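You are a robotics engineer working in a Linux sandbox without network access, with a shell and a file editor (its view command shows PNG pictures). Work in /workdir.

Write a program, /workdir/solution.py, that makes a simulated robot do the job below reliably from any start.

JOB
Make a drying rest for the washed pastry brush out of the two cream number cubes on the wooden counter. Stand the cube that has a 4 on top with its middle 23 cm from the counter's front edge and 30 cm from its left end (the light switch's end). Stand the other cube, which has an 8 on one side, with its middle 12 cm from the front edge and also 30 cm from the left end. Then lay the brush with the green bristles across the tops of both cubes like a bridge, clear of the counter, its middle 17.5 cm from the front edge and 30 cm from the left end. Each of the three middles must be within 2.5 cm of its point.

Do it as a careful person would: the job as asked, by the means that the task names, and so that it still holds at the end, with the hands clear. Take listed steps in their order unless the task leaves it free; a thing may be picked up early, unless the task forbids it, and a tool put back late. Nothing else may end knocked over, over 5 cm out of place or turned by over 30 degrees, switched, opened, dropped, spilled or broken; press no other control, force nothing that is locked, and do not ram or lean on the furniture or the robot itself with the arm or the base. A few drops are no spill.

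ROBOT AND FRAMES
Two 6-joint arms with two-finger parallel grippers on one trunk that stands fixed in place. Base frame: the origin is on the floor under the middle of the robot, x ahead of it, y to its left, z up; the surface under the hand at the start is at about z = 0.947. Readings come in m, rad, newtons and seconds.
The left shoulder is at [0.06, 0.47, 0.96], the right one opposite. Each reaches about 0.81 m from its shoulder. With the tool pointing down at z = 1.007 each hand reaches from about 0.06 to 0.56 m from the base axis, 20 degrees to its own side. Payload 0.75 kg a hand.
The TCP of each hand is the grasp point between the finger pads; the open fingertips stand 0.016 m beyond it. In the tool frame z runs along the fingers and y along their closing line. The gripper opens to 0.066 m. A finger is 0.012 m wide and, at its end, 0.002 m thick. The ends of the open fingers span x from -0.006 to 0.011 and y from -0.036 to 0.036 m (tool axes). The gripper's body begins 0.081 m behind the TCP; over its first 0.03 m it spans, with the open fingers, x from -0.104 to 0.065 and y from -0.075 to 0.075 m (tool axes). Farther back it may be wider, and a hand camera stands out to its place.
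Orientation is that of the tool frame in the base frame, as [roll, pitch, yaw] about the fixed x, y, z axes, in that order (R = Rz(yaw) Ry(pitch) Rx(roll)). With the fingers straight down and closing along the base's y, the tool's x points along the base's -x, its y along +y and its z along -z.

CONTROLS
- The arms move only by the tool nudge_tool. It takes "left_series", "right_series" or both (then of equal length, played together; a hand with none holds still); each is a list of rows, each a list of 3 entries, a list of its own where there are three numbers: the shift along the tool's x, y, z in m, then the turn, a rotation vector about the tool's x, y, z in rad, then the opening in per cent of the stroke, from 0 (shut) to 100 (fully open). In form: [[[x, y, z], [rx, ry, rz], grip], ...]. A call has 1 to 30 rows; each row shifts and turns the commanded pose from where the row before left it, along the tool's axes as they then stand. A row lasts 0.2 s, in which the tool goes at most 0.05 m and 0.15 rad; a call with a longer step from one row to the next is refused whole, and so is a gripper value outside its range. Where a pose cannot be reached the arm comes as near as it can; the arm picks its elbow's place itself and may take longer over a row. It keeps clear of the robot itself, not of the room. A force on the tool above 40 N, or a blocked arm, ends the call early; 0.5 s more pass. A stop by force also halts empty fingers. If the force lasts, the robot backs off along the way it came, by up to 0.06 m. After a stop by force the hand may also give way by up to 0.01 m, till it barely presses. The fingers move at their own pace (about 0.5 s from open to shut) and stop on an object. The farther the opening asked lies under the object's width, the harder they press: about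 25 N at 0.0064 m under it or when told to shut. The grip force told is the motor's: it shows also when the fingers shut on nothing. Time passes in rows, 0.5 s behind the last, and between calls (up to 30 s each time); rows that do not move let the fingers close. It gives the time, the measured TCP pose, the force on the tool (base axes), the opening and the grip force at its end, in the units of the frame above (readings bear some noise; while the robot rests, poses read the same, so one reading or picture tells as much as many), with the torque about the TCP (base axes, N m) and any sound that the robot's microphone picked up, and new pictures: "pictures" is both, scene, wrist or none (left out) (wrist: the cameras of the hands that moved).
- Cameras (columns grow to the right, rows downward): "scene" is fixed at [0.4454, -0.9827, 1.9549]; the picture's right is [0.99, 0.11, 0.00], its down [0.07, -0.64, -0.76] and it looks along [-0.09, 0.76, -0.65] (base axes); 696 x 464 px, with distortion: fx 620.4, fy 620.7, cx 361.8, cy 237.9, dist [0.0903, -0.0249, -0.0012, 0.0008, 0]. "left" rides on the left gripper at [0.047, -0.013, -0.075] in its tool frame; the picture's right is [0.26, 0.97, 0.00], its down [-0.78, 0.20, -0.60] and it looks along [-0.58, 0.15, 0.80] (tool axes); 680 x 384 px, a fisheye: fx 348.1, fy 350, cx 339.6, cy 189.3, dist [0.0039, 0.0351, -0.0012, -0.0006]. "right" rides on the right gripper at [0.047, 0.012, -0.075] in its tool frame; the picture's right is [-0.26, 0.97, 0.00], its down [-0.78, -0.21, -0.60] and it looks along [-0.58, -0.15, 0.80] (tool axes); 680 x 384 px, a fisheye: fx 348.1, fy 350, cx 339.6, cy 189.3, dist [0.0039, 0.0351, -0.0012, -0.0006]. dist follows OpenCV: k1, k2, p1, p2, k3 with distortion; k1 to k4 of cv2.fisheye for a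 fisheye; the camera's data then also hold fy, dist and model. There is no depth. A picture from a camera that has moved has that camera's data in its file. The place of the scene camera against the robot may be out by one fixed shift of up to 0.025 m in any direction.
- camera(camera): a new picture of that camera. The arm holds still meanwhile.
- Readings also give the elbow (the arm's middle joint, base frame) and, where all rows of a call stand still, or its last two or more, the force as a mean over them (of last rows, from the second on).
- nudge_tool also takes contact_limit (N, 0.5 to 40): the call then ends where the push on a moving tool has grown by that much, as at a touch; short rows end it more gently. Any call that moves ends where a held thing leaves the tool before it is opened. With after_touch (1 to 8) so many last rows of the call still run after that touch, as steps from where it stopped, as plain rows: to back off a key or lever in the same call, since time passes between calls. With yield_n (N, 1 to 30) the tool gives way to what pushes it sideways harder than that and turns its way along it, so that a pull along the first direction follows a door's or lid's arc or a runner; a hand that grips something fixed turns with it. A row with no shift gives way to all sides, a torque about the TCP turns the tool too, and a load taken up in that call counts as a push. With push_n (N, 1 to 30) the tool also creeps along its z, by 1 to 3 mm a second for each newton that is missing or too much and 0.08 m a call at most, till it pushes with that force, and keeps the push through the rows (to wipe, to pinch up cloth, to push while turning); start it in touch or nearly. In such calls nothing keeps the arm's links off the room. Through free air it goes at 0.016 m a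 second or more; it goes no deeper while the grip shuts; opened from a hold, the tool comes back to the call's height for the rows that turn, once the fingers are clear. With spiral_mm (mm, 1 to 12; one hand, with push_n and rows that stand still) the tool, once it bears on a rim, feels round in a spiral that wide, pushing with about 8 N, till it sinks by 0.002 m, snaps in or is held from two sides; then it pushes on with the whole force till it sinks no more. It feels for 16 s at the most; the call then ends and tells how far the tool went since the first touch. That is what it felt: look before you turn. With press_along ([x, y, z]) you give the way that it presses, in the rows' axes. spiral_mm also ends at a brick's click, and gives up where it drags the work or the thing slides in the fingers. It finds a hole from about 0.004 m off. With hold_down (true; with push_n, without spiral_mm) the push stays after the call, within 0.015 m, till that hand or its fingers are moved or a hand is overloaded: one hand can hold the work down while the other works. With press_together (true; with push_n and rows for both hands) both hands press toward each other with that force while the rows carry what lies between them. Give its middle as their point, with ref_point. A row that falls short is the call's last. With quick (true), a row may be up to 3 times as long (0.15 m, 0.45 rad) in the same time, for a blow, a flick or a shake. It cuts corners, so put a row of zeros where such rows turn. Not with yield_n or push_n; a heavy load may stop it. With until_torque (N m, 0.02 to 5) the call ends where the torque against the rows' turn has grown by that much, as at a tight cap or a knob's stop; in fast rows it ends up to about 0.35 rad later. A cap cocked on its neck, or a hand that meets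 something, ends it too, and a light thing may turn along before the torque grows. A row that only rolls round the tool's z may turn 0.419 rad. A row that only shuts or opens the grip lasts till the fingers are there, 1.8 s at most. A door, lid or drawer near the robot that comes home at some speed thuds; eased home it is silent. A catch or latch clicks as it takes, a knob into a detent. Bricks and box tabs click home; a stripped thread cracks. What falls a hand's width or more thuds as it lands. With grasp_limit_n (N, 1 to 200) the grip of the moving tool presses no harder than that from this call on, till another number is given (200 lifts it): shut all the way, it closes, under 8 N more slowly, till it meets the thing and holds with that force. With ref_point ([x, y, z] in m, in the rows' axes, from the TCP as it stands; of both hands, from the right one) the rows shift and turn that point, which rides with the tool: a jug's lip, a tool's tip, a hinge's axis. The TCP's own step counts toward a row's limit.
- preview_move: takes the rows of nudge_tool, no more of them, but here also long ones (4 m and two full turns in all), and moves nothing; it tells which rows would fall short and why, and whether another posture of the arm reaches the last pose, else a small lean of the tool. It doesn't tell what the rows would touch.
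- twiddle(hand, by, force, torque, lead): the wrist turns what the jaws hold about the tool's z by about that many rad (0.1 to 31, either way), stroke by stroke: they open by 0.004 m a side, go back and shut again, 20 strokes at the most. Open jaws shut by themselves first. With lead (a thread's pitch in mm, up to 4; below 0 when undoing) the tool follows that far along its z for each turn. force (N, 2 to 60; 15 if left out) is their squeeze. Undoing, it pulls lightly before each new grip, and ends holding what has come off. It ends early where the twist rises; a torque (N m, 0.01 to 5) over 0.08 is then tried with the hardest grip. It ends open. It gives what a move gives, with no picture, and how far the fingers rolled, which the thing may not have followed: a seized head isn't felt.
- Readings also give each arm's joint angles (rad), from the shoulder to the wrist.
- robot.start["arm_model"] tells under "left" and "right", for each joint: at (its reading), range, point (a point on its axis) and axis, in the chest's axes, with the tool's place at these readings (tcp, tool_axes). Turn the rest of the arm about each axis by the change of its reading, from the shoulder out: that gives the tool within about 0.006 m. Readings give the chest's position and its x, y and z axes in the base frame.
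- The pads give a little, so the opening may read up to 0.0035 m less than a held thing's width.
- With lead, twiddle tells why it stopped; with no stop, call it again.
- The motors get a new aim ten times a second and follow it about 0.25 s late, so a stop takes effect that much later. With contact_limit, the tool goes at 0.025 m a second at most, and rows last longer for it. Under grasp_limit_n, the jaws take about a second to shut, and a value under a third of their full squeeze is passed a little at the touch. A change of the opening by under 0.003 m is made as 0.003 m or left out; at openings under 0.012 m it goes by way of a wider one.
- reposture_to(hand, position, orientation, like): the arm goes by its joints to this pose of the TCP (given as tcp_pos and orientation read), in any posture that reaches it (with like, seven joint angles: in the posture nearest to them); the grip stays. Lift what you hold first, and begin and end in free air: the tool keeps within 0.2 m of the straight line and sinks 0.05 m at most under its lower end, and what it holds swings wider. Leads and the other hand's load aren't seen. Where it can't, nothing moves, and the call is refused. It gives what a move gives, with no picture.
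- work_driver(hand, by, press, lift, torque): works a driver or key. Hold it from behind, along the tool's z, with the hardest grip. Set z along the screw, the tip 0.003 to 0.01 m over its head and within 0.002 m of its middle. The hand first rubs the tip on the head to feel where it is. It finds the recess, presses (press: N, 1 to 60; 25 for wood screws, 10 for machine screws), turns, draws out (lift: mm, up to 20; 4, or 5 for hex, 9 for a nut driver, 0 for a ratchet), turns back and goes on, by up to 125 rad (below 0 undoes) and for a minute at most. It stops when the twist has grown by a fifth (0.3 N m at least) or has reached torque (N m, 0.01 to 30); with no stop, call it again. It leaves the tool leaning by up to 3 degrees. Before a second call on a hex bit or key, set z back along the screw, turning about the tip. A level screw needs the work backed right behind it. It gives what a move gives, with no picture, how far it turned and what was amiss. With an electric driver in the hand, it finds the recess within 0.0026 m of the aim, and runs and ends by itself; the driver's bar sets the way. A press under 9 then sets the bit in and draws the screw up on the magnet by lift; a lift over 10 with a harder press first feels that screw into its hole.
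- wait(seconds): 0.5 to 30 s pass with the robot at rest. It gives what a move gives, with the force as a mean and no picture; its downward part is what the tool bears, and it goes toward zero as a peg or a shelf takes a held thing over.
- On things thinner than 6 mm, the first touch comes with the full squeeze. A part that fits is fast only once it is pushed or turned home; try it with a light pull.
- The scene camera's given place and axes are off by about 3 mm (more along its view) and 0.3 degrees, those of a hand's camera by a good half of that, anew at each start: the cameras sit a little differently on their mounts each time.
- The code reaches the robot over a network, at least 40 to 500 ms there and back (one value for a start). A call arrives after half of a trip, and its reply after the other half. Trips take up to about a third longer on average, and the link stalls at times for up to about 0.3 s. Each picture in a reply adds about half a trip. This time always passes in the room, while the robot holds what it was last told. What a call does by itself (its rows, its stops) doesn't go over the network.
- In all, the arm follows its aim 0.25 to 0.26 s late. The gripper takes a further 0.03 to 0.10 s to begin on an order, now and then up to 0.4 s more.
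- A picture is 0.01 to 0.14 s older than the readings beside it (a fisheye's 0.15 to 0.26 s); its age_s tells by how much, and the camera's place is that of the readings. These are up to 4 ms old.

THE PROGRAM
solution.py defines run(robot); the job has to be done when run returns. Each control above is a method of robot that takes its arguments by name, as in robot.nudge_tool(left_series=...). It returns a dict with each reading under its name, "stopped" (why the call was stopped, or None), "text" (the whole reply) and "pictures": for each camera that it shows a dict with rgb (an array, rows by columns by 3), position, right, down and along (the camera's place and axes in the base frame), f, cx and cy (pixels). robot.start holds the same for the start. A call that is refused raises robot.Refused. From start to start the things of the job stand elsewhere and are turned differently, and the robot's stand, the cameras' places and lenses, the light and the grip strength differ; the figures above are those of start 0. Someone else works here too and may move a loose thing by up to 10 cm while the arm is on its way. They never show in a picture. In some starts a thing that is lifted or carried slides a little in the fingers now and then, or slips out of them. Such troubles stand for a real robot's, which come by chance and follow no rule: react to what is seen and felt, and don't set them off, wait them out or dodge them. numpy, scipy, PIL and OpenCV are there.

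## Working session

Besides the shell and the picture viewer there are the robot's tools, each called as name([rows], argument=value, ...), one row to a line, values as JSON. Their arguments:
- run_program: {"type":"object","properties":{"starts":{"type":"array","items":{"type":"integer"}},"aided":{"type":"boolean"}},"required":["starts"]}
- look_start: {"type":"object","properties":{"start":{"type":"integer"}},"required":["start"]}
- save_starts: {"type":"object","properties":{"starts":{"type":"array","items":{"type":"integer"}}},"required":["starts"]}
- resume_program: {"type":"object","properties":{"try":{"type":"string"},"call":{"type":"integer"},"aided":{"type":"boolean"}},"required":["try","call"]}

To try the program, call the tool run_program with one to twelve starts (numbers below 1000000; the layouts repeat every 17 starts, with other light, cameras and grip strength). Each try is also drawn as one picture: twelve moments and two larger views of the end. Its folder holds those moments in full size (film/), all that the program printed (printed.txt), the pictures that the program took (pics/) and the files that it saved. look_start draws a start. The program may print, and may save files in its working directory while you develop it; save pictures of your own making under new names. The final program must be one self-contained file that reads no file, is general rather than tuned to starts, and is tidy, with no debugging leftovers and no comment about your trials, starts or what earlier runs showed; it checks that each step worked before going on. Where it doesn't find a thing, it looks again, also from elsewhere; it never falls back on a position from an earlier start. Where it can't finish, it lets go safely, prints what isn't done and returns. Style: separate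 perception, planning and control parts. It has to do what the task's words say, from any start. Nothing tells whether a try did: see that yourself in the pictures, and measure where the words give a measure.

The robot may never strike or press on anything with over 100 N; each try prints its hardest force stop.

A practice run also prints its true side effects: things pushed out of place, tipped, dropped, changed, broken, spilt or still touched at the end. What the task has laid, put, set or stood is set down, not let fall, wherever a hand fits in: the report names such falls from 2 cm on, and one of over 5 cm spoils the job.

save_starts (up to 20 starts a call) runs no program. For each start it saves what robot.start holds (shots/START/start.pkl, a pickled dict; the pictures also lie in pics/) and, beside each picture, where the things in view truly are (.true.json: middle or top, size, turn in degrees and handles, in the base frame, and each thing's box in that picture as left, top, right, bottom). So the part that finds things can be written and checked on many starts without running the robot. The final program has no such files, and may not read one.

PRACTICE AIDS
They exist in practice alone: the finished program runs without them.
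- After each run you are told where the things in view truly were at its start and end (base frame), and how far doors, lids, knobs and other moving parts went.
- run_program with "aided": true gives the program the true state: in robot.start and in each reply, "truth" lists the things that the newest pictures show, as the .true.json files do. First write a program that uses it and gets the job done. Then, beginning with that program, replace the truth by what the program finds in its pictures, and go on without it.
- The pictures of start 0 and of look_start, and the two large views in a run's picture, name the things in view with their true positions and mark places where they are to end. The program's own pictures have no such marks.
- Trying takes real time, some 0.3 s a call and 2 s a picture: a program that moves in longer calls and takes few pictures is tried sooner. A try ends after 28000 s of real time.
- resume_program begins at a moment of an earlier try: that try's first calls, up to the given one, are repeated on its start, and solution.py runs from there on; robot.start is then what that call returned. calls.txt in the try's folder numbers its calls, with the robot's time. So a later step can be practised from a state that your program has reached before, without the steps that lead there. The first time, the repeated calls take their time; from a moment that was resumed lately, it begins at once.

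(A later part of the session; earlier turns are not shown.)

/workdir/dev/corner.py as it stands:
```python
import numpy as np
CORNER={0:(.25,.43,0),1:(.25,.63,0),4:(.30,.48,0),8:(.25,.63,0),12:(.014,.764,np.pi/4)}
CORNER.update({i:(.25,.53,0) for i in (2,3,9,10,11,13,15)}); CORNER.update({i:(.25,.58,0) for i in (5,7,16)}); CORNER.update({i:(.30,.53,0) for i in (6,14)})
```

run_program(starts=[124,125,126,127,128,129,130,131,132,133,134,135], aided=false)

```text
start 124: the program ran to its end; ended at 152 s after 139 calls; force stops 0; side effects: none; picture: runs/019_start124/film.png
truly, at the start (base frame, m): left date cube middle [0.501, 0.401, 0.972], turned 19.0 degrees; right date cube middle [0.485, 0.026, 0.972], turned -84.0 degrees; pastry brush middle [0.4, 0.13, 0.953], turned 180.0 degrees
truly, at the end (base frame, m): left date cube middle [0.48, 0.275, 0.972], turned -1.0 degrees; right date cube middle [0.367, 0.278, 0.972], turned -3.0 degrees; pastry brush middle [0.423, 0.28, 1.003], turned 179.0 degrees
truly, parts that move: kitty tin lid turns from 0 (shut) to 80 (open) degrees: -0 at the start, -0 to -0 on the way, -0 at the end

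start 125: the program ran to its end; ended at 245 s after 228 calls; force stops 0; side effects: none; picture: runs/019_start125/film.png
truly, at the start (base frame, m): left date cube middle [0.593, 0.34, 0.972], turned 159.0 degrees; right date cube middle [0.526, -0.142, 0.972], turned -13.0 degrees; pastry brush middle [0.457, 0.085, 0.953], turned 180.0 degrees
truly, at the end (base frame, m): left date cube middle [0.534, 0.245, 0.972], turned -178.0 degrees; right date cube middle [0.428, 0.235, 0.972], turned 1.0 degrees; pastry brush middle [0.475, 0.24, 1.003], turned -174.0 degrees
truly, parts that move: kitty tin lid turns from 0 (shut) to 80 (open) degrees: -0 at the start, -0 to -0 on the way, -0 at the end
Looking again: the brush left the fingers.

start 126: the program ran to its end; ended at 241 s after 212 calls; force stops 0; side effects: none; picture: runs/019_start126/film.png
truly, at the start (base frame, m): left date cube middle [0.517, 0.433, 0.972], turned 45.0 degrees; fridge counter top [0.52, -0.25, 0.947], turned -180.0 degrees; right date cube middle [0.461, -0.076, 0.972], turned 53.0 degrees; pastry brush middle [0.367, 0.158, 0.953], turned 180.0 degrees
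truly, at the end (base frame, m): left date cube middle [0.481, 0.28, 0.972], turned 90.0 degrees; fridge counter top [0.52, -0.25, 0.947], turned -180.0 degrees; right date cube middle [0.365, 0.287, 0.972], turned 90.0 degrees; pastry brush middle [0.423, 0.288, 1.003], turned 175.0 degrees
truly, parts that move: left freezer door turns from 0 (shut) to 102 (open) degrees: 0 at the start, 0 to 0 on the way, 0 at the end; kitty tin lid turns from 0 (shut) to 80 (open) degrees: -0 at the start, -0 to -0 on the way, -0 at the end
Looking again: the brush left the fingers.

start 127: the program ran to its end; ended at 226 s after 187 calls; force stops 0; side effects: none; picture: runs/019_start127/film.png
truly, at the start (base frame, m): left date cube middle [0.53, 0.437, 0.972], turned -180.0 degrees; fridge counter top [0.52, -0.2, 0.947], turned -180.0 degrees; right date cube middle [0.496, -0.092, 0.972], turned 104.0 degrees; pastry brush middle [0.48, 0.118, 0.953], turned 180.0 degrees
truly, at the end (base frame, m): left date cube middle [0.478, 0.326, 0.972], turned 178.0 degrees; fridge counter top [0.52, -0.2, 0.947], turned -180.0 degrees; right date cube middle [0.365, 0.328, 0.972], turned 179.0 degrees; pastry brush middle [0.416, 0.332, 1.003], turned 179.0 degrees
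truly, parts that move: left freezer door turns from 0 (shut) to 102 (open) degrees: 0 at the start, 0 to 0 on the way, 0 at the end; kitty tin lid turns from 0 (shut) to 80 (open) degrees: -0 at the start, -0 to -0 on the way, -0 at the end; middle freezer door turns from 0 (shut) to 102 (open) degrees: 0 at the start, 0 to 0 on the way, 0 at the end

start 128: the program ran to its end; ended at 183 s after 173 calls; force stops 0; side effects: none; picture: runs/019_start128/film.png
truly, at the start (base frame, m): left date cube middle [0.524, 0.353, 0.972], turned -148.0 degrees; fridge counter top [0.52, -0.3, 0.947], turned -180.0 degrees; right date cube middle [0.49, -0.006, 0.972], turned -6.0 degrees; pastry brush middle [0.444, 0.108, 0.953], turned 180.0 degrees
truly, at the end (base frame, m): left date cube middle [0.487, 0.231, 0.972], turned -89.0 degrees; fridge counter top [0.52, -0.3, 0.947], turned -180.0 degrees; right date cube middle [0.378, 0.234, 0.972], turned 0.0 degrees; pastry brush middle [0.426, 0.235, 1.003], turned 179.0 degrees
truly, parts that move: kitty tin lid turns from 0 (shut) to 80 (open) degrees: -0 at the start, -0 to -0 on the way, -0 at the end; left freezer door turns from 0 (shut) to 102 (open) degrees: 0 at the start, 0 to 0 on the way, 0 at the end
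Looking again: the brush left the fingers.

start 129: the program ran to its end; ended at 197 s after 171 calls; force stops 0; side effects: none; picture: runs/019_start129/film.png
truly, at the start (base frame, m): left date cube middle [0.519, 0.382, 0.972], turned -97.0 degrees; right date cube middle [0.495, -0.026, 0.972], turned 69.0 degrees; pastry brush middle [0.407, 0.079, 0.953], turned 180.0 degrees
truly, at the end (base frame, m): left date cube middle [0.48, 0.225, 0.972], turned -91.0 degrees; right date cube middle [0.368, 0.229, 0.972], turned 90.0 degrees; pastry brush middle [0.416, 0.23, 1.003], turned 179.0 degrees
truly, parts that move: kitty tin lid turns from 0 (shut) to 80 (open) degrees: -0 at the start, -0 to -0 on the way, -0 at the end; left freezer door turns from 0 (shut) to 102 (open) degrees: 0 at the start, 0 to 0 on the way, 0 at the end
Looking again: the brush left the fingers.

start 130: the program ran to its end; ended at 265 s after 205 calls; force stops 0; side effects: none; picture: runs/019_start130/film.png
truly, at the start (base frame, m): left date cube middle [0.521, 0.364, 0.972], turned 87.0 degrees; fridge counter top [0.52, -0.3, 0.947], turned -180.0 degrees; right date cube middle [0.495, -0.142, 0.972], turned 8.0 degrees; pastry brush middle [0.471, 0.131, 0.953], turned 180.0 degrees
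truly, at the end (base frame, m): left date cube middle [0.485, 0.235, 0.972], turned 92.0 degrees; fridge counter top [0.52, -0.3, 0.947], turned -180.0 degrees; right date cube middle [0.372, 0.237, 0.972], turned 90.0 degrees; pastry brush middle [0.43, 0.236, 1.003], turned 179.0 degrees
truly, parts that move: left freezer door turns from 0 (shut) to 102 (open) degrees: 0 at the start, 0 to 0 on the way, 0 at the end; kitty tin lid turns from 0 (shut) to 80 (open) degrees: -0 at the start, -0 to -0 on the way, -0 at the end; middle freezer door turns from 0 (shut) to 102 (open) degrees: 0 at the start, 0 to 0 on the way, 0 at the end
Looking again: the brush left the fingers.

start 131: the program ran to its end; ended at 185 s after 142 calls; force stops 0; side effects: none; picture: runs/019_start131/film.png
truly, at the start (base frame, m): left date cube middle [0.292, 0.825, 0.972], turned 140.0 degrees; fridge counter top [0.792, 0.368, 0.947], turned -135.0 degrees; right date cube middle [0.6, 0.462, 0.972], turned -111.0 degrees; pastry brush middle [0.455, 0.474, 0.953], turned -135.0 degrees
truly, at the end (base frame, m): left date cube middle [0.391, 0.724, 0.972], turned 136.0 degrees; fridge counter top [0.792, 0.368, 0.947], turned -135.0 degrees; right date cube middle [0.312, 0.643, 0.972], turned -46.0 degrees; pastry brush middle [0.35, 0.682, 1.003], turned -134.0 degrees
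truly, parts that move: left freezer door turns from 0 (shut) to 102 (open) degrees: 0 at the start, 0 to 0 on the way, 0 at the end; kitty tin lid turns from 0 (shut) to 80 (open) degrees: -0 at the start, -0 to -0 on the way, -0 at the end; middle freezer door turns from 0 (shut) to 102 (open) degrees: 0 at the start, 0 to 0 on the way, 0 at the end

start 132: the program ran to its end; ended at 182 s after 145 calls; force stops 0; side effects: none; picture: runs/019_start132/film.png
truly, at the start (base frame, m): left date cube middle [0.474, 0.345, 0.972], turned 7.0 degrees; fridge counter top [0.52, -0.3, 0.947], turned -180.0 degrees; right date cube middle [0.41, -0.032, 0.972], turned 58.0 degrees; pastry brush middle [0.401, 0.063, 0.953], turned 180.0 degrees
truly, at the end (base frame, m): left date cube middle [0.482, 0.234, 0.972], turned 0.0 degrees; fridge counter top [0.52, -0.3, 0.947], turned -180.0 degrees; right date cube middle [0.371, 0.234, 0.972], turned 91.0 degrees; pastry brush middle [0.42, 0.238, 1.003], turned -179.0 degrees
truly, parts that move: left freezer door turns from 0 (shut) to 102 (open) degrees: 0 at the start, 0 to 0 on the way, 0 at the end; middle freezer door turns from 0 (shut) to 102 (open) degrees: 0 at the start, 0 to 0 on the way, 0 at the end

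start 133: the program ran to its end; ended at 166 s after 148 calls; force stops 0; side effects: none; picture: runs/019_start133/film.png
truly, at the start (base frame, m): left date cube middle [0.538, 0.346, 0.972], turned 154.0 degrees; fridge counter top [0.57, -0.3, 0.947], turned -180.0 degrees; right date cube middle [0.497, -0.034, 0.972], turned -48.0 degrees; pastry brush middle [0.402, 0.15, 0.953], turned 180.0 degrees
truly, at the end (base frame, m): left date cube middle [0.532, 0.227, 0.972], turned 180.0 degrees; fridge counter top [0.57, -0.3, 0.947], turned -180.0 degrees; right date cube middle [0.421, 0.23, 0.972], turned -1.0 degrees; pastry brush middle [0.475, 0.23, 1.003], turned 179.0 degrees
truly, parts that move: kitty tin lid turns from 0 (shut) to 80 (open) degrees: -0 at the start, -0 to -0 on the way, -0 at the end; left freezer door turns from 0 (shut) to 102 (open) degrees: 0 at the start, 0 to 0 on the way, 0 at the end

start 134: the program ran to its end; ended at 206 s after 191 calls; force stops 0; side effects: none; picture: runs/019_start134/film.png
truly, at the start (base frame, m): left date cube middle [0.454, 0.35, 0.972], turned -126.0 degrees; fridge counter top [0.52, -0.3, 0.947], turned -180.0 degrees; right date cube middle [0.412, -0.164, 0.972], turned -24.0 degrees; pastry brush middle [0.395, 0.095, 0.953], turned 180.0 degrees
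truly, at the end (base frame, m): left date cube middle [0.479, 0.225, 0.972], turned -90.0 degrees; fridge counter top [0.52, -0.3, 0.947], turned -180.0 degrees; right date cube middle [0.367, 0.23, 0.972], turned -2.0 degrees; pastry brush middle [0.42, 0.231, 1.003], turned 176.0 degrees
truly, parts that move: kitty tin lid turns from 0 (shut) to 80 (open) degrees: -0 at the start, -0 to -0 on the way, -0 at the end; left freezer door turns from 0 (shut) to 102 (open) degrees: 0 at the start, 0 to 0 on the way, 0 at the end
Looking again: the brush is not seen where it was.

start 135: the program ran to its end; ended at 161 s after 133 calls; force stops 0; side effects: none; picture: runs/019_start135/film.png
truly, at the start (base frame, m): left date cube middle [0.484, 0.411, 0.972], turned -171.0 degrees; fridge counter top [0.52, -0.25, 0.947], turned -180.0 degrees; right date cube middle [0.441, 0.044, 0.972], turned 110.0 degrees; pastry brush middle [0.388, 0.178, 0.953], turned 180.0 degrees
truly, at the end (base frame, m): left date cube middle [0.483, 0.283, 0.972], turned -179.0 degrees; fridge counter top [0.52, -0.25, 0.947], turned -180.0 degrees; right date cube middle [0.368, 0.285, 0.972], turned -179.0 degrees; pastry brush middle [0.42, 0.286, 1.003], turned 177.0 degrees
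truly, parts that move: kitty tin lid turns from 0 (shut) to 80 (open) degrees: -0 at the start, -0 to -0 on the way, -0 at the end
```

```bash
cd /workdir; cat src/[a-y]_*.py | cmp - solution.py && echo "solution.py = final build"; grep -nE 'open\(|pickle|truth|_log|print\(' solution.py; cd dev; cat > v19.py <<'EOF'
import numpy as np
from corner import CORNER
E={124:((.48,.275),(.367,.278),(.423,.28)),125:((.534,.245),(.428,.235),(.475,.24)),126:((.481,.28),(.365,.287),(.423,.288)),
127:((.478,.326),(.365,.328),(.416,.332)),128:((.487,.231),(.378,.234),(.426,.235)),129:((.48,.225),(.368,.229),(.416,.23)),
130:((.485,.235),(.372,.237),(.43,.236)),131:((.391,.724),(.312,.643),(.35,.682)),132:((.482,.234),(.371,.234),(.42,.238)),
133:((.532,.227),(.421,.23),(.475,.23)),134:((.479,.225),(.367,.23),(.42,.231)),135:((.483,.283),(.368,.285),(.42,.286))}
for s,ps in E.items():
    x,y,a=CORNER[s%17]; R=np.array([[np.cos(a),-np.sin(a)],[np.sin(a),np.cos(a)]])
    print(s,[round(1e3*np.linalg.norm((np.array(p)-(x,y))@R-(d,-.3))) for p,d in zip(ps,(.23,.12,.175))],'mm')
EOF
python v19.py; cat ../runs/019_start1*/printed.txt
```

```text
solution.py = final build
1497:                print(f"Looking again: {mishap}.")
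1718:        print(f"Stopping: {reason}.")
1722:        print(f"Not done: {fault}.")
124 [5, 4, 2] mm
125 [16, 9, 10] mm
126 [1, 9, 8] mm
127 [4, 5, 9] mm
128 [7, 9, 5] mm
129 [5, 2, 9] mm
130 [7, 7, 8] mm
131 [10, 6, 6] mm
132 [4, 4, 9] mm
133 [4, 1, 0] mm
134 [5, 3, 5] mm
135 [4, 5, 8] mm
Looking again: the brush left the fingers.
Looking again: the brush left the fingers.
Looking again: the brush left the fingers.
Looking again: the brush left the fingers.
Looking again: the brush left the fingers.
Looking again: the brush is not seen where it was.
```

View /workdir/runs/019_start125/film.png

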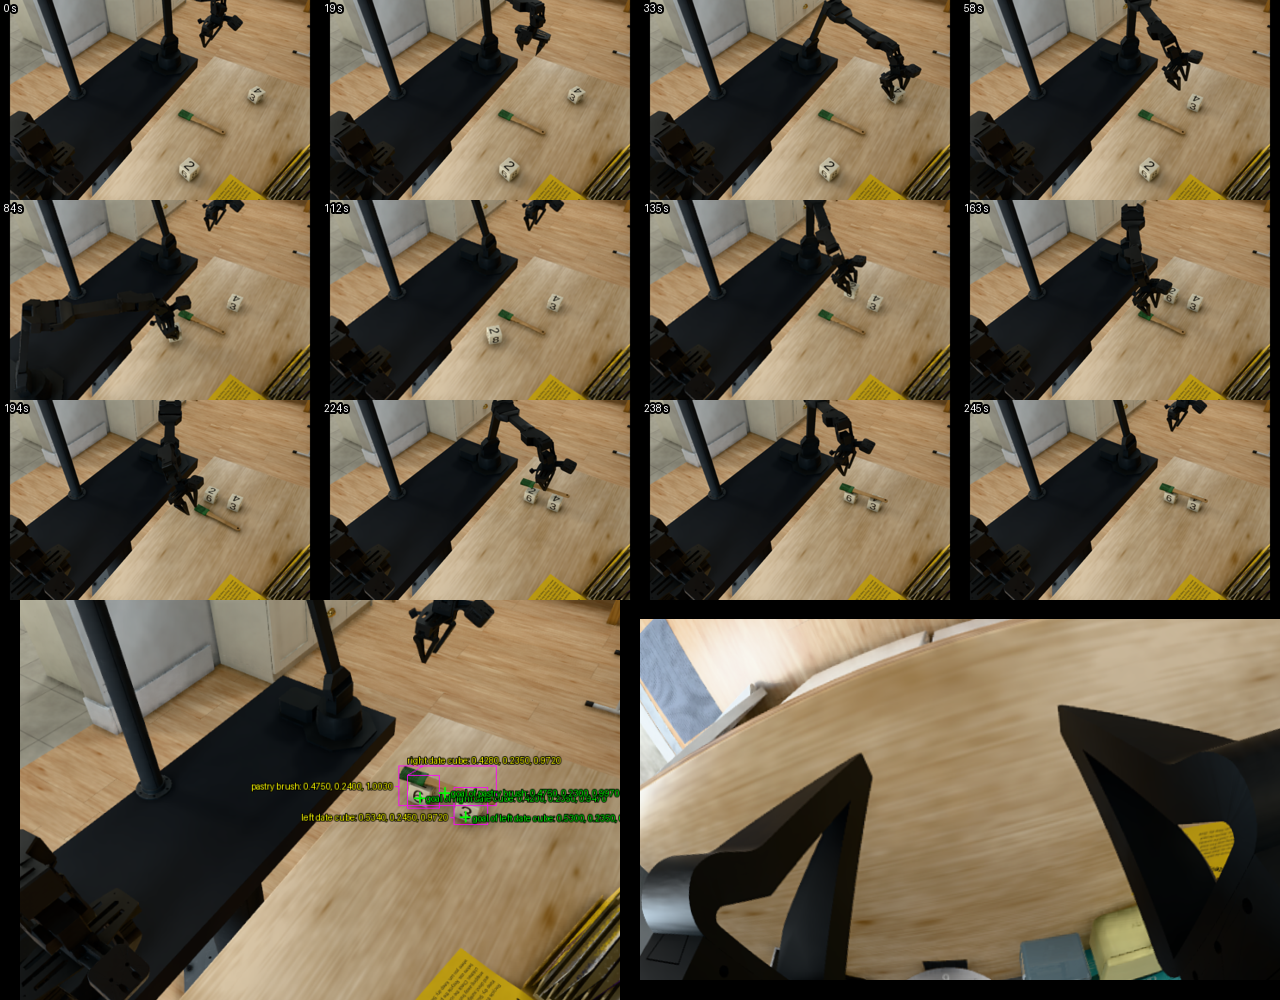

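View /workdir/runs/019_start130/film.png

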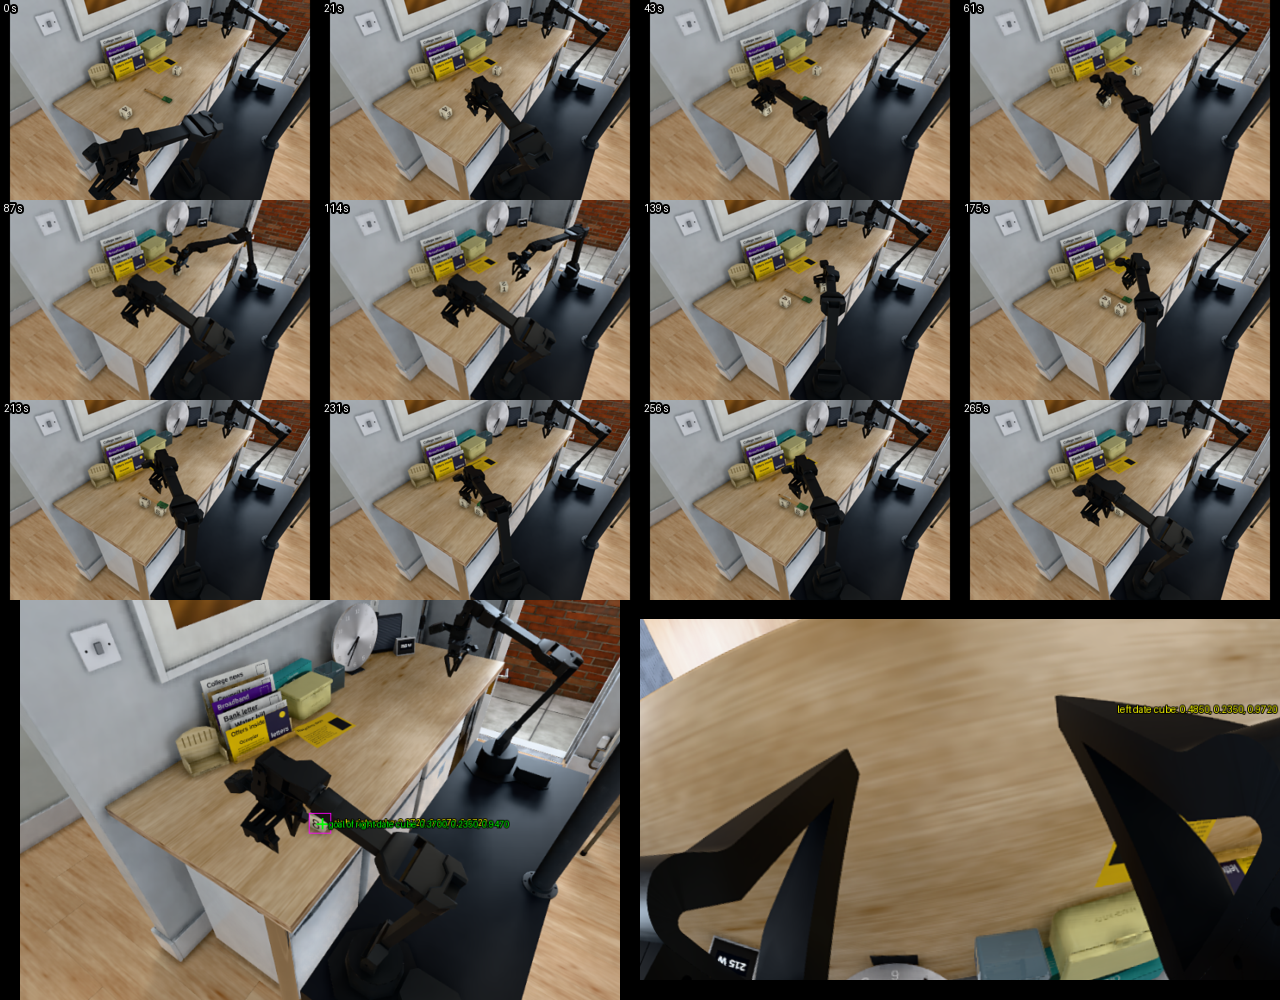

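run_program(starts=[136,137,138,139,140,153,154,155,156,157], aided=false)

```text
start 136: the program ran to its end; ended at 270 s after 194 calls; force stops 0; side effects: none; picture: runs/020_start136/film.png
truly, at the start (base frame, m): left date cube middle [0.499, 0.268, 0.972], turned -129.0 degrees; fridge counter top [0.52, -0.4, 0.947], turned 180.0 degrees; right date cube middle [0.483, -0.214, 0.972], turned 141.0 degrees; pastry brush middle [0.417, -0.102, 0.953], turned 180.0 degrees
truly, at the end (base frame, m): left date cube middle [0.486, 0.137, 0.972], turned -90.0 degrees; fridge counter top [0.52, -0.4, 0.947], turned 180.0 degrees; right date cube middle [0.371, 0.138, 0.972], turned 150.0 degrees; pastry brush middle [0.425, 0.142, 1.003], turned 1.0 degrees; leaflet middle [0.652, -0.282, 0.948], its own corners [[0.6, -0.165, 0.947], [0.56, -0.371, 0.947], [0.705, -0.399, 0.947], [0.744, -0.193, 0.956]], 100% lying open
truly, parts that move: kitty tin lid turns from 0 (shut) to 80 (open) degrees: -0 at the start, -0 to -0 on the way, -0 at the end

start 137: the program ran to its end; ended at 150 s after 135 calls; force stops 0; side effects: none; picture: runs/020_start137/film.png
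truly, at the start (base frame, m): left date cube middle [0.442, 0.489, 0.972], turned 167.0 degrees; fridge counter top [0.52, -0.2, 0.947], turned -180.0 degrees; right date cube middle [0.423, -0.011, 0.972], turned 2.0 degrees; pastry brush middle [0.36, 0.187, 0.953], turned 180.0 degrees
truly, at the end (base frame, m): left date cube middle [0.478, 0.328, 0.972], turned -180.0 degrees; fridge counter top [0.52, -0.2, 0.947], turned -180.0 degrees; right date cube middle [0.361, 0.329, 0.972], turned 89.0 degrees; pastry brush middle [0.421, 0.332, 1.003], turned -179.0 degrees
truly, parts that move: kitty tin lid turns from 0 (shut) to 80 (open) degrees: -0 at the start, -0 to -0 on the way, -0 at the end

start 138: the program ran to its end; ended at 222 s after 181 calls; force stops 0; side effects: none; picture: runs/020_start138/film.png
truly, at the start (base frame, m): left date cube middle [0.514, 0.382, 0.972], turned -170.0 degrees; fridge counter top [0.52, -0.3, 0.947], turned -180.0 degrees; right date cube middle [0.495, -0.045, 0.972], turned -170.0 degrees; pastry brush middle [0.46, 0.068, 0.953], turned 180.0 degrees
truly, at the end (base frame, m): fridge counter top [0.52, -0.3, 0.947], turned -180.0 degrees; right date cube middle [0.37, 0.234, 0.972], turned -90.0 degrees; pastry brush middle [0.417, 0.236, 1.003], turned 178.0 degrees
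truly, parts that move: left freezer door turns from 0 (shut) to 102 (open) degrees: 0 at the start, 0 to 0 on the way, 0 at the end; kitty tin lid turns from 0 (shut) to 80 (open) degrees: -0 at the start, -0 to -0 on the way, -0 at the end; middle freezer door turns from 0 (shut) to 102 (open) degrees: 0 at the start, 0 to 0 on the way, 0 at the end

start 139: the program ran to its end; ended at 242 s after 211 calls; force stops 0; side effects: none; picture: runs/020_start139/film.png
truly, at the start (base frame, m): left date cube middle [0.541, 0.373, 0.972], turned -94.0 degrees; fridge counter top [0.52, -0.3, 0.947], turned -180.0 degrees; right date cube middle [0.496, -0.06, 0.972], turned 59.0 degrees; pastry brush middle [0.422, 0.066, 0.953], turned 180.0 degrees
truly, at the end (base frame, m): left date cube middle [0.48, 0.225, 0.972], turned -91.0 degrees; fridge counter top [0.52, -0.3, 0.947], turned -180.0 degrees; right date cube middle [0.366, 0.234, 0.972], turned 89.0 degrees; pastry brush middle [0.421, 0.235, 1.003], turned 175.0 degrees
truly, parts that move: left freezer door turns from 0 (shut) to 102 (open) degrees: 0 at the start, 0 to 0 on the way, 0 at the end; kitty tin lid turns from 0 (shut) to 80 (open) degrees: -0 at the start, -0 to -0 on the way, -0 at the end
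Looking again: the brush left the fingers.

start 140: the program ran to its end; ended at 436 s after 331 calls; force stops 2, the hardest at 40 N; side effects: none; picture: runs/020_start140/film.png
truly, at the start (base frame, m): left date cube middle [0.627, 0.328, 0.972], turned -144.0 degrees; fridge counter top [0.57, -0.35, 0.947], turned -180.0 degrees; right date cube middle [0.575, 0.009, 0.972], turned -115.0 degrees; pastry brush middle [0.519, 0.117, 0.953], turned 180.0 degrees
truly, at the end (base frame, m): left date cube middle [0.531, 0.171, 0.972], turned -92.0 degrees; fridge counter top [0.57, -0.35, 0.947], turned -180.0 degrees; right date cube middle [0.422, 0.183, 0.972], turned -92.0 degrees; pastry brush middle [0.472, 0.182, 1.003], turned 174.0 degrees
truly, parts that move: left freezer door turns from 0 (shut) to 102 (open) degrees: 0 at the start, 0 to 0 on the way, 0 at the end; kitty tin lid turns from 0 (shut) to 80 (open) degrees: -0 at the start, -0 to -0 on the way, -0 at the end
Looking again: the left arm was stopped.
Looking again: the left arm was stopped.

start 153: the program ran to its end; ended at 238 s after 189 calls; force stops 0; side effects: none; picture: runs/020_start153/film.png
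truly, at the start (base frame, m): left date cube middle [0.499, 0.268, 0.972], turned -129.0 degrees; right date cube middle [0.483, -0.214, 0.972], turned 141.0 degrees; pastry brush middle [0.417, -0.102, 0.953], turned 180.0 degrees
truly, at the end (base frame, m): left date cube middle [0.482, 0.136, 0.972], turned -90.0 degrees; fridge counter top [0.52, -0.4, 0.947], turned -180.0 degrees; right date cube middle [0.373, 0.137, 0.972], turned 150.0 degrees; pastry brush middle [0.426, 0.138, 1.003], turned 179.0 degrees
truly, parts that move: kitty tin lid turns from 0 (shut) to 80 (open) degrees: -0 at the start, -0 to -0 on the way, -0 at the end; left freezer door turns from 0 (shut) to 102 (open) degrees: 0 at the start, 0 to 0 on the way, 0 at the end

start 154: the program ran to its end; ended at 172 s after 135 calls; force stops 0; side effects: none; picture: runs/020_start154/film.png
truly, at the start (base frame, m): left date cube middle [0.442, 0.489, 0.972], turned 167.0 degrees; fridge counter top [0.52, -0.2, 0.947], turned -180.0 degrees; right date cube middle [0.423, -0.011, 0.972], turned 2.0 degrees; pastry brush middle [0.36, 0.187, 0.953], turned 180.0 degrees
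truly, at the end (base frame, m): left date cube middle [0.479, 0.33, 0.972], turned -179.0 degrees; fridge counter top [0.52, -0.2, 0.947], turned -180.0 degrees; right date cube middle [0.365, 0.334, 0.972], turned 90.0 degrees; pastry brush middle [0.42, 0.333, 1.003], turned 179.0 degrees
truly, parts that move: kitty tin lid turns from 0 (shut) to 80 (open) degrees: -0 at the start, -0 to -0 on the way, -0 at the end

start 155: the program ran to its end; ended at 213 s after 188 calls; force stops 0; side effects: none; picture: runs/020_start155/film.png
truly, at the start (base frame, m): left date cube middle [0.514, 0.382, 0.972], turned -170.0 degrees; right date cube middle [0.495, -0.045, 0.972], turned -170.0 degrees; pastry brush middle [0.46, 0.068, 0.953], turned 180.0 degrees
truly, at the end (base frame, m): left date cube middle [0.479, 0.227, 0.972], turned 180.0 degrees; right date cube middle [0.368, 0.233, 0.972], turned -91.0 degrees; pastry brush middle [0.421, 0.234, 1.003], turned 175.0 degrees
truly, parts that move: kitty tin lid turns from 0 (shut) to 80 (open) degrees: -0 at the start, -0 to -0 on the way, -0 at the end

start 156: the program ran to its end; ended at 205 s after 177 calls; force stops 0; side effects: none; picture: runs/020_start156/film.png
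truly, at the start (base frame, m): left date cube middle [0.541, 0.373, 0.972], turned -94.0 degrees; fridge counter top [0.52, -0.3, 0.947], turned -180.0 degrees; right date cube middle [0.496, -0.06, 0.972], turned 59.0 degrees; pastry brush middle [0.422, 0.066, 0.953], turned 180.0 degrees
truly, at the end (base frame, m): left date cube middle [0.479, 0.226, 0.972], turned -91.0 degrees; fridge counter top [0.52, -0.3, 0.947], turned -180.0 degrees; right date cube middle [0.363, 0.23, 0.972], turned 88.0 degrees; pastry brush middle [0.421, 0.23, 1.003], turned 178.0 degrees
truly, parts that move: kitty tin lid turns from 0 (shut) to 80 (open) degrees: -0 at the start, -0 to -0 on the way, -0 at the end

start 157: the program ran to its end; ended at 257 s after 240 calls; force stops 0; side effects: none; picture: runs/020_start157/film.png
truly, at the start (base frame, m): left date cube middle [0.627, 0.328, 0.972], turned -144.0 degrees; fridge counter top [0.57, -0.35, 0.947], turned -180.0 degrees; right date cube middle [0.575, 0.009, 0.972], turned -115.0 degrees; pastry brush middle [0.519, 0.117, 0.953], turned 180.0 degrees
truly, at the end (base frame, m): left date cube middle [0.531, 0.177, 0.972], turned -92.0 degrees; fridge counter top [0.57, -0.35, 0.947], turned -180.0 degrees; right date cube middle [0.414, 0.174, 0.972], turned -94.0 degrees; pastry brush middle [0.473, 0.176, 1.003], turned -178.0 degrees
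truly, parts that move: left freezer door turns from 0 (shut) to 102 (open) degrees: 0 at the start, 0 to 0 on the way, 0 at the end; kitty tin lid turns from 0 (shut) to 80 (open) degrees: -0 at the start, -0 to -0 on the way, -0 at the end
```

View /workdir/runs/019_start134/film.png

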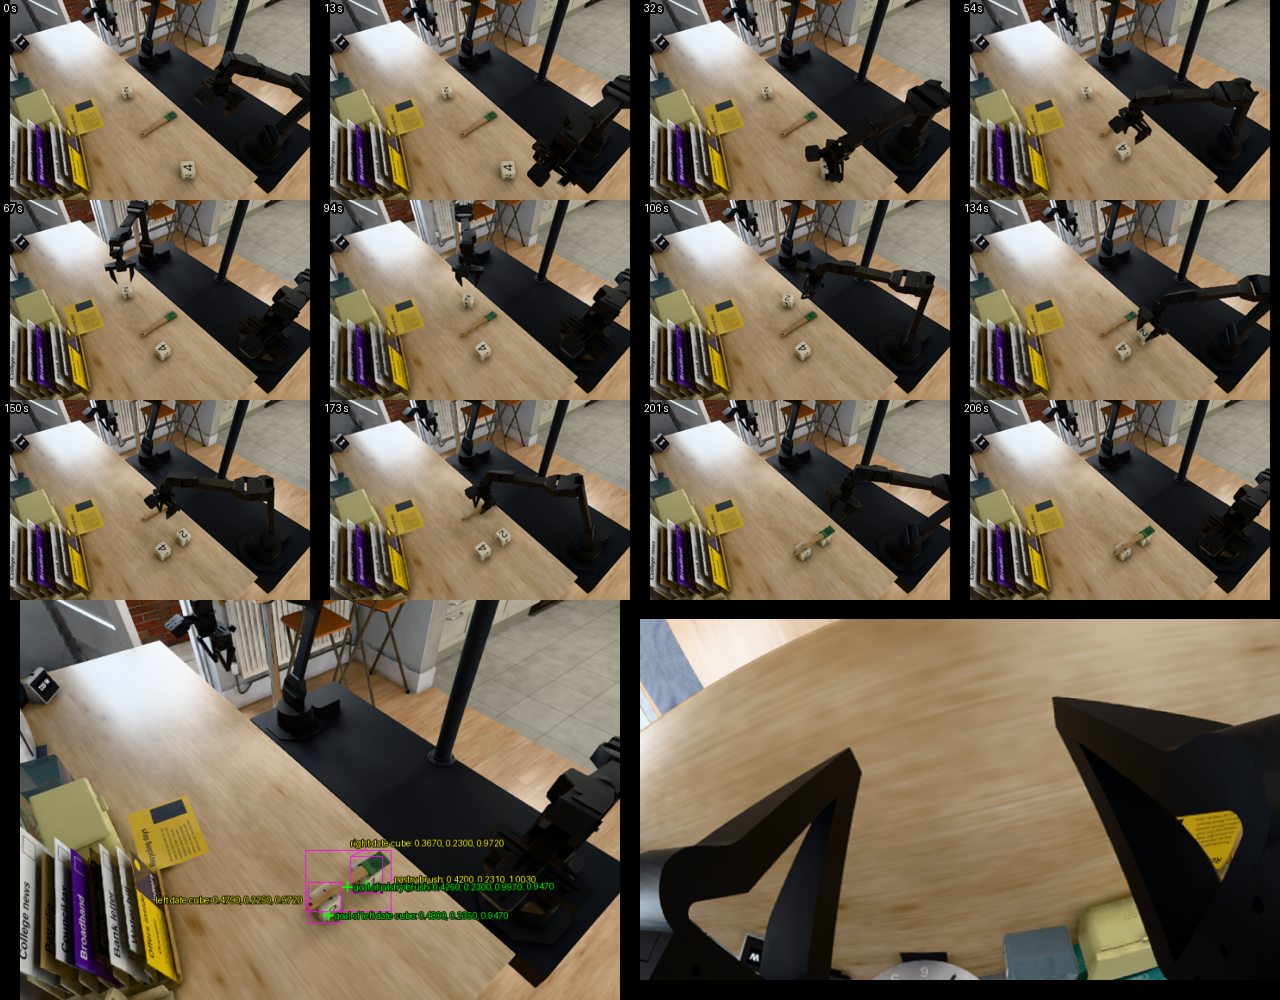

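View /workdir/runs/020_start138/film.png

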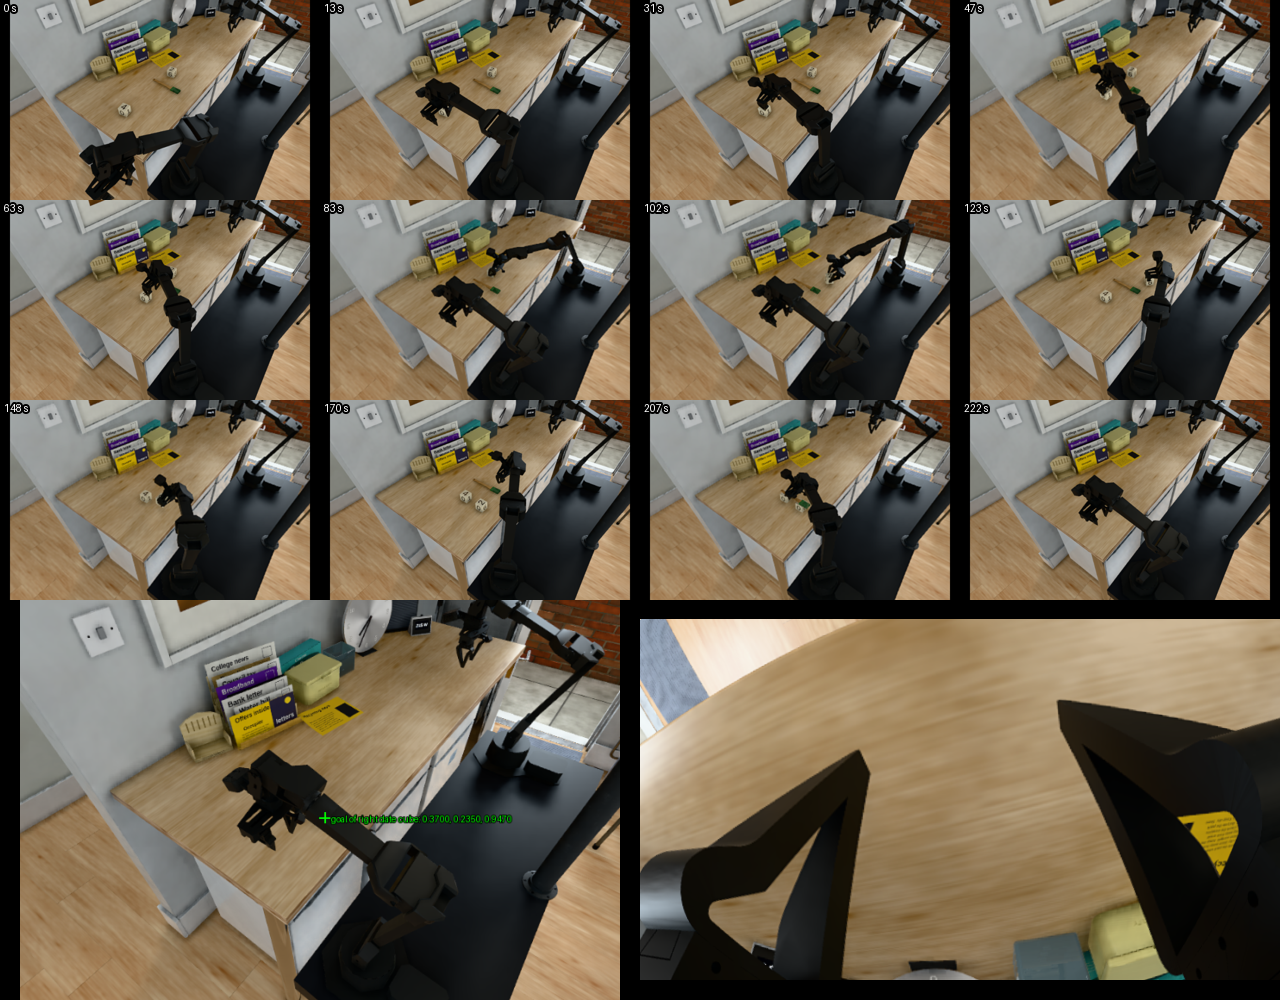

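View /workdir/runs/020_start140/film.png

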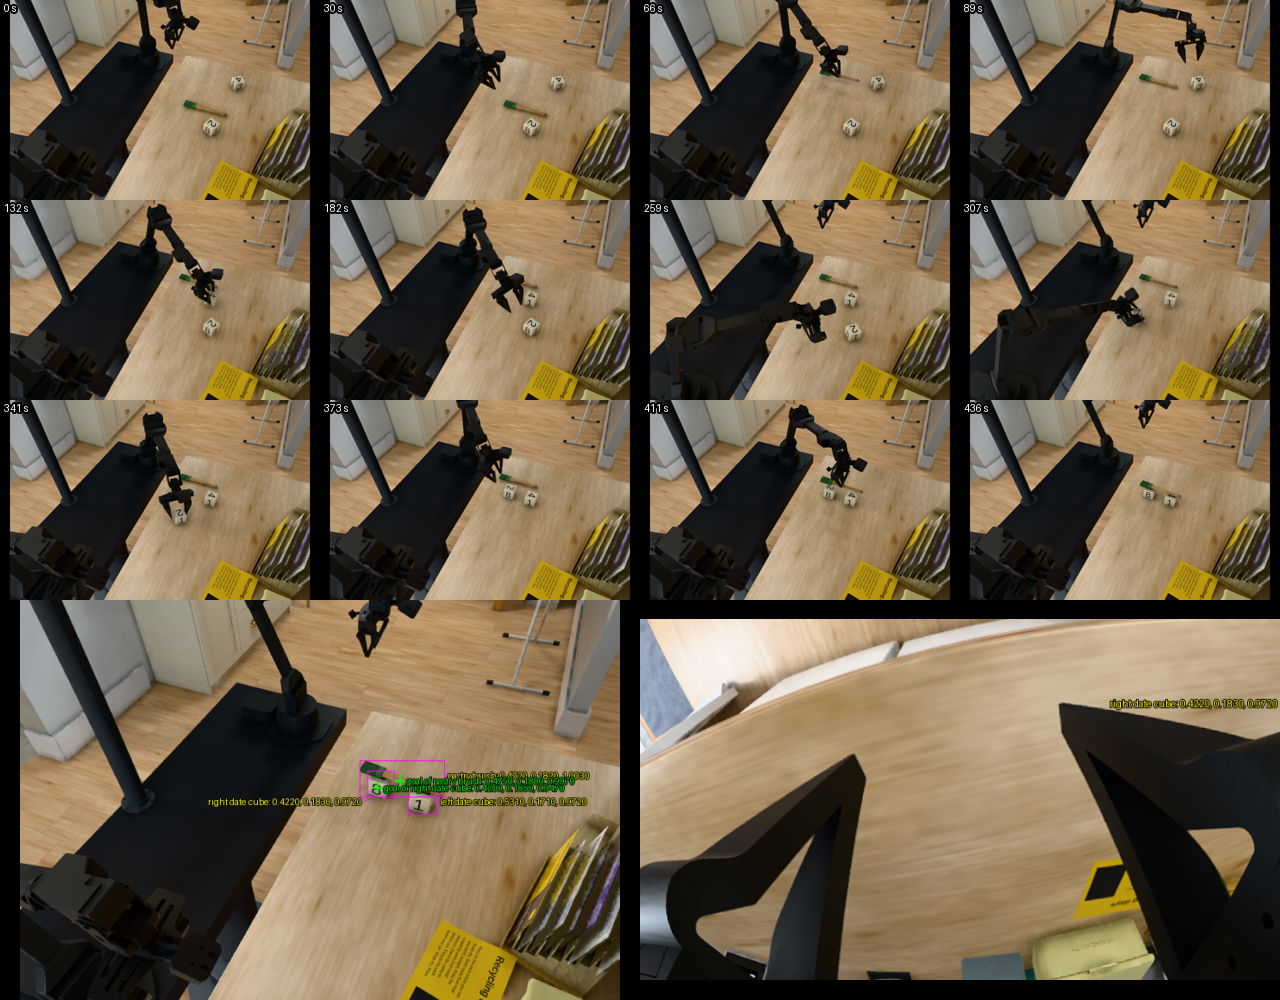

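View /workdir/runs/020_start136/film.png

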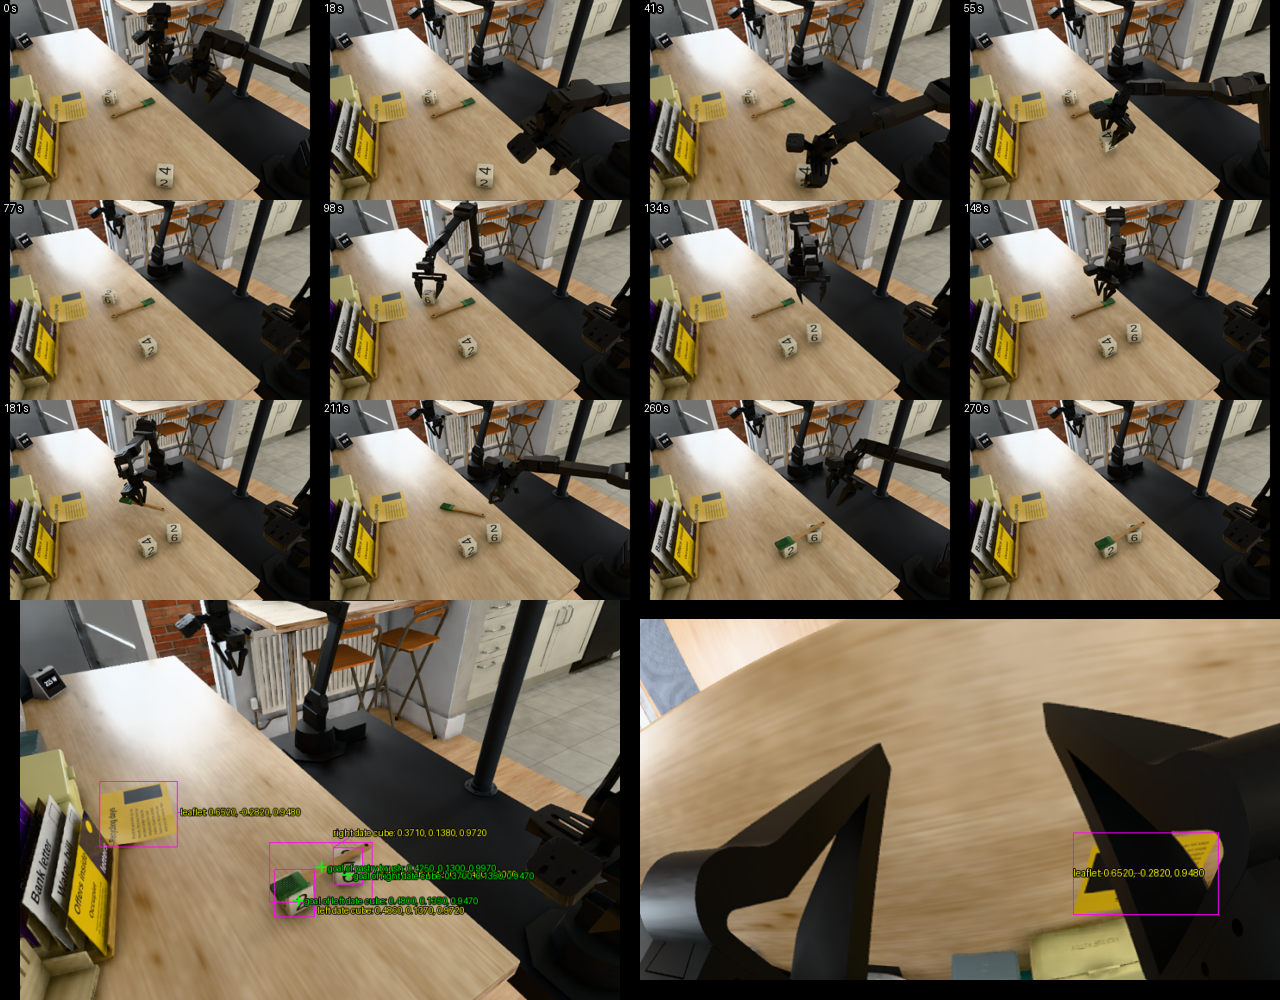

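```bash
cd /workdir/runs; ls 020_start140; head -5 020_start140/calls.txt | cut -c1-250; grep -n -i -B4 -A3 'stop' 020_start140/calls.txt | cut -c1-260; ls 020_start138/pics | tail -14; cat 020_start138/printed.txt
```

```text
calls.txt
film
film.png
pics
printed.txt
solution.py
1 5.4 s nudge_tool
2 6.6 s wait
3 6.9 s camera
4 7.3 s camera
5 12.8 s nudge_tool
176_left.json
176_left.png
193_scene.json
193_scene.png
194_left.json
194_left.png
196_scene.json
196_scene.png
197_left.json
197_left.png
200_scene.json
200_scene.png
201_left.json
201_left.png
```

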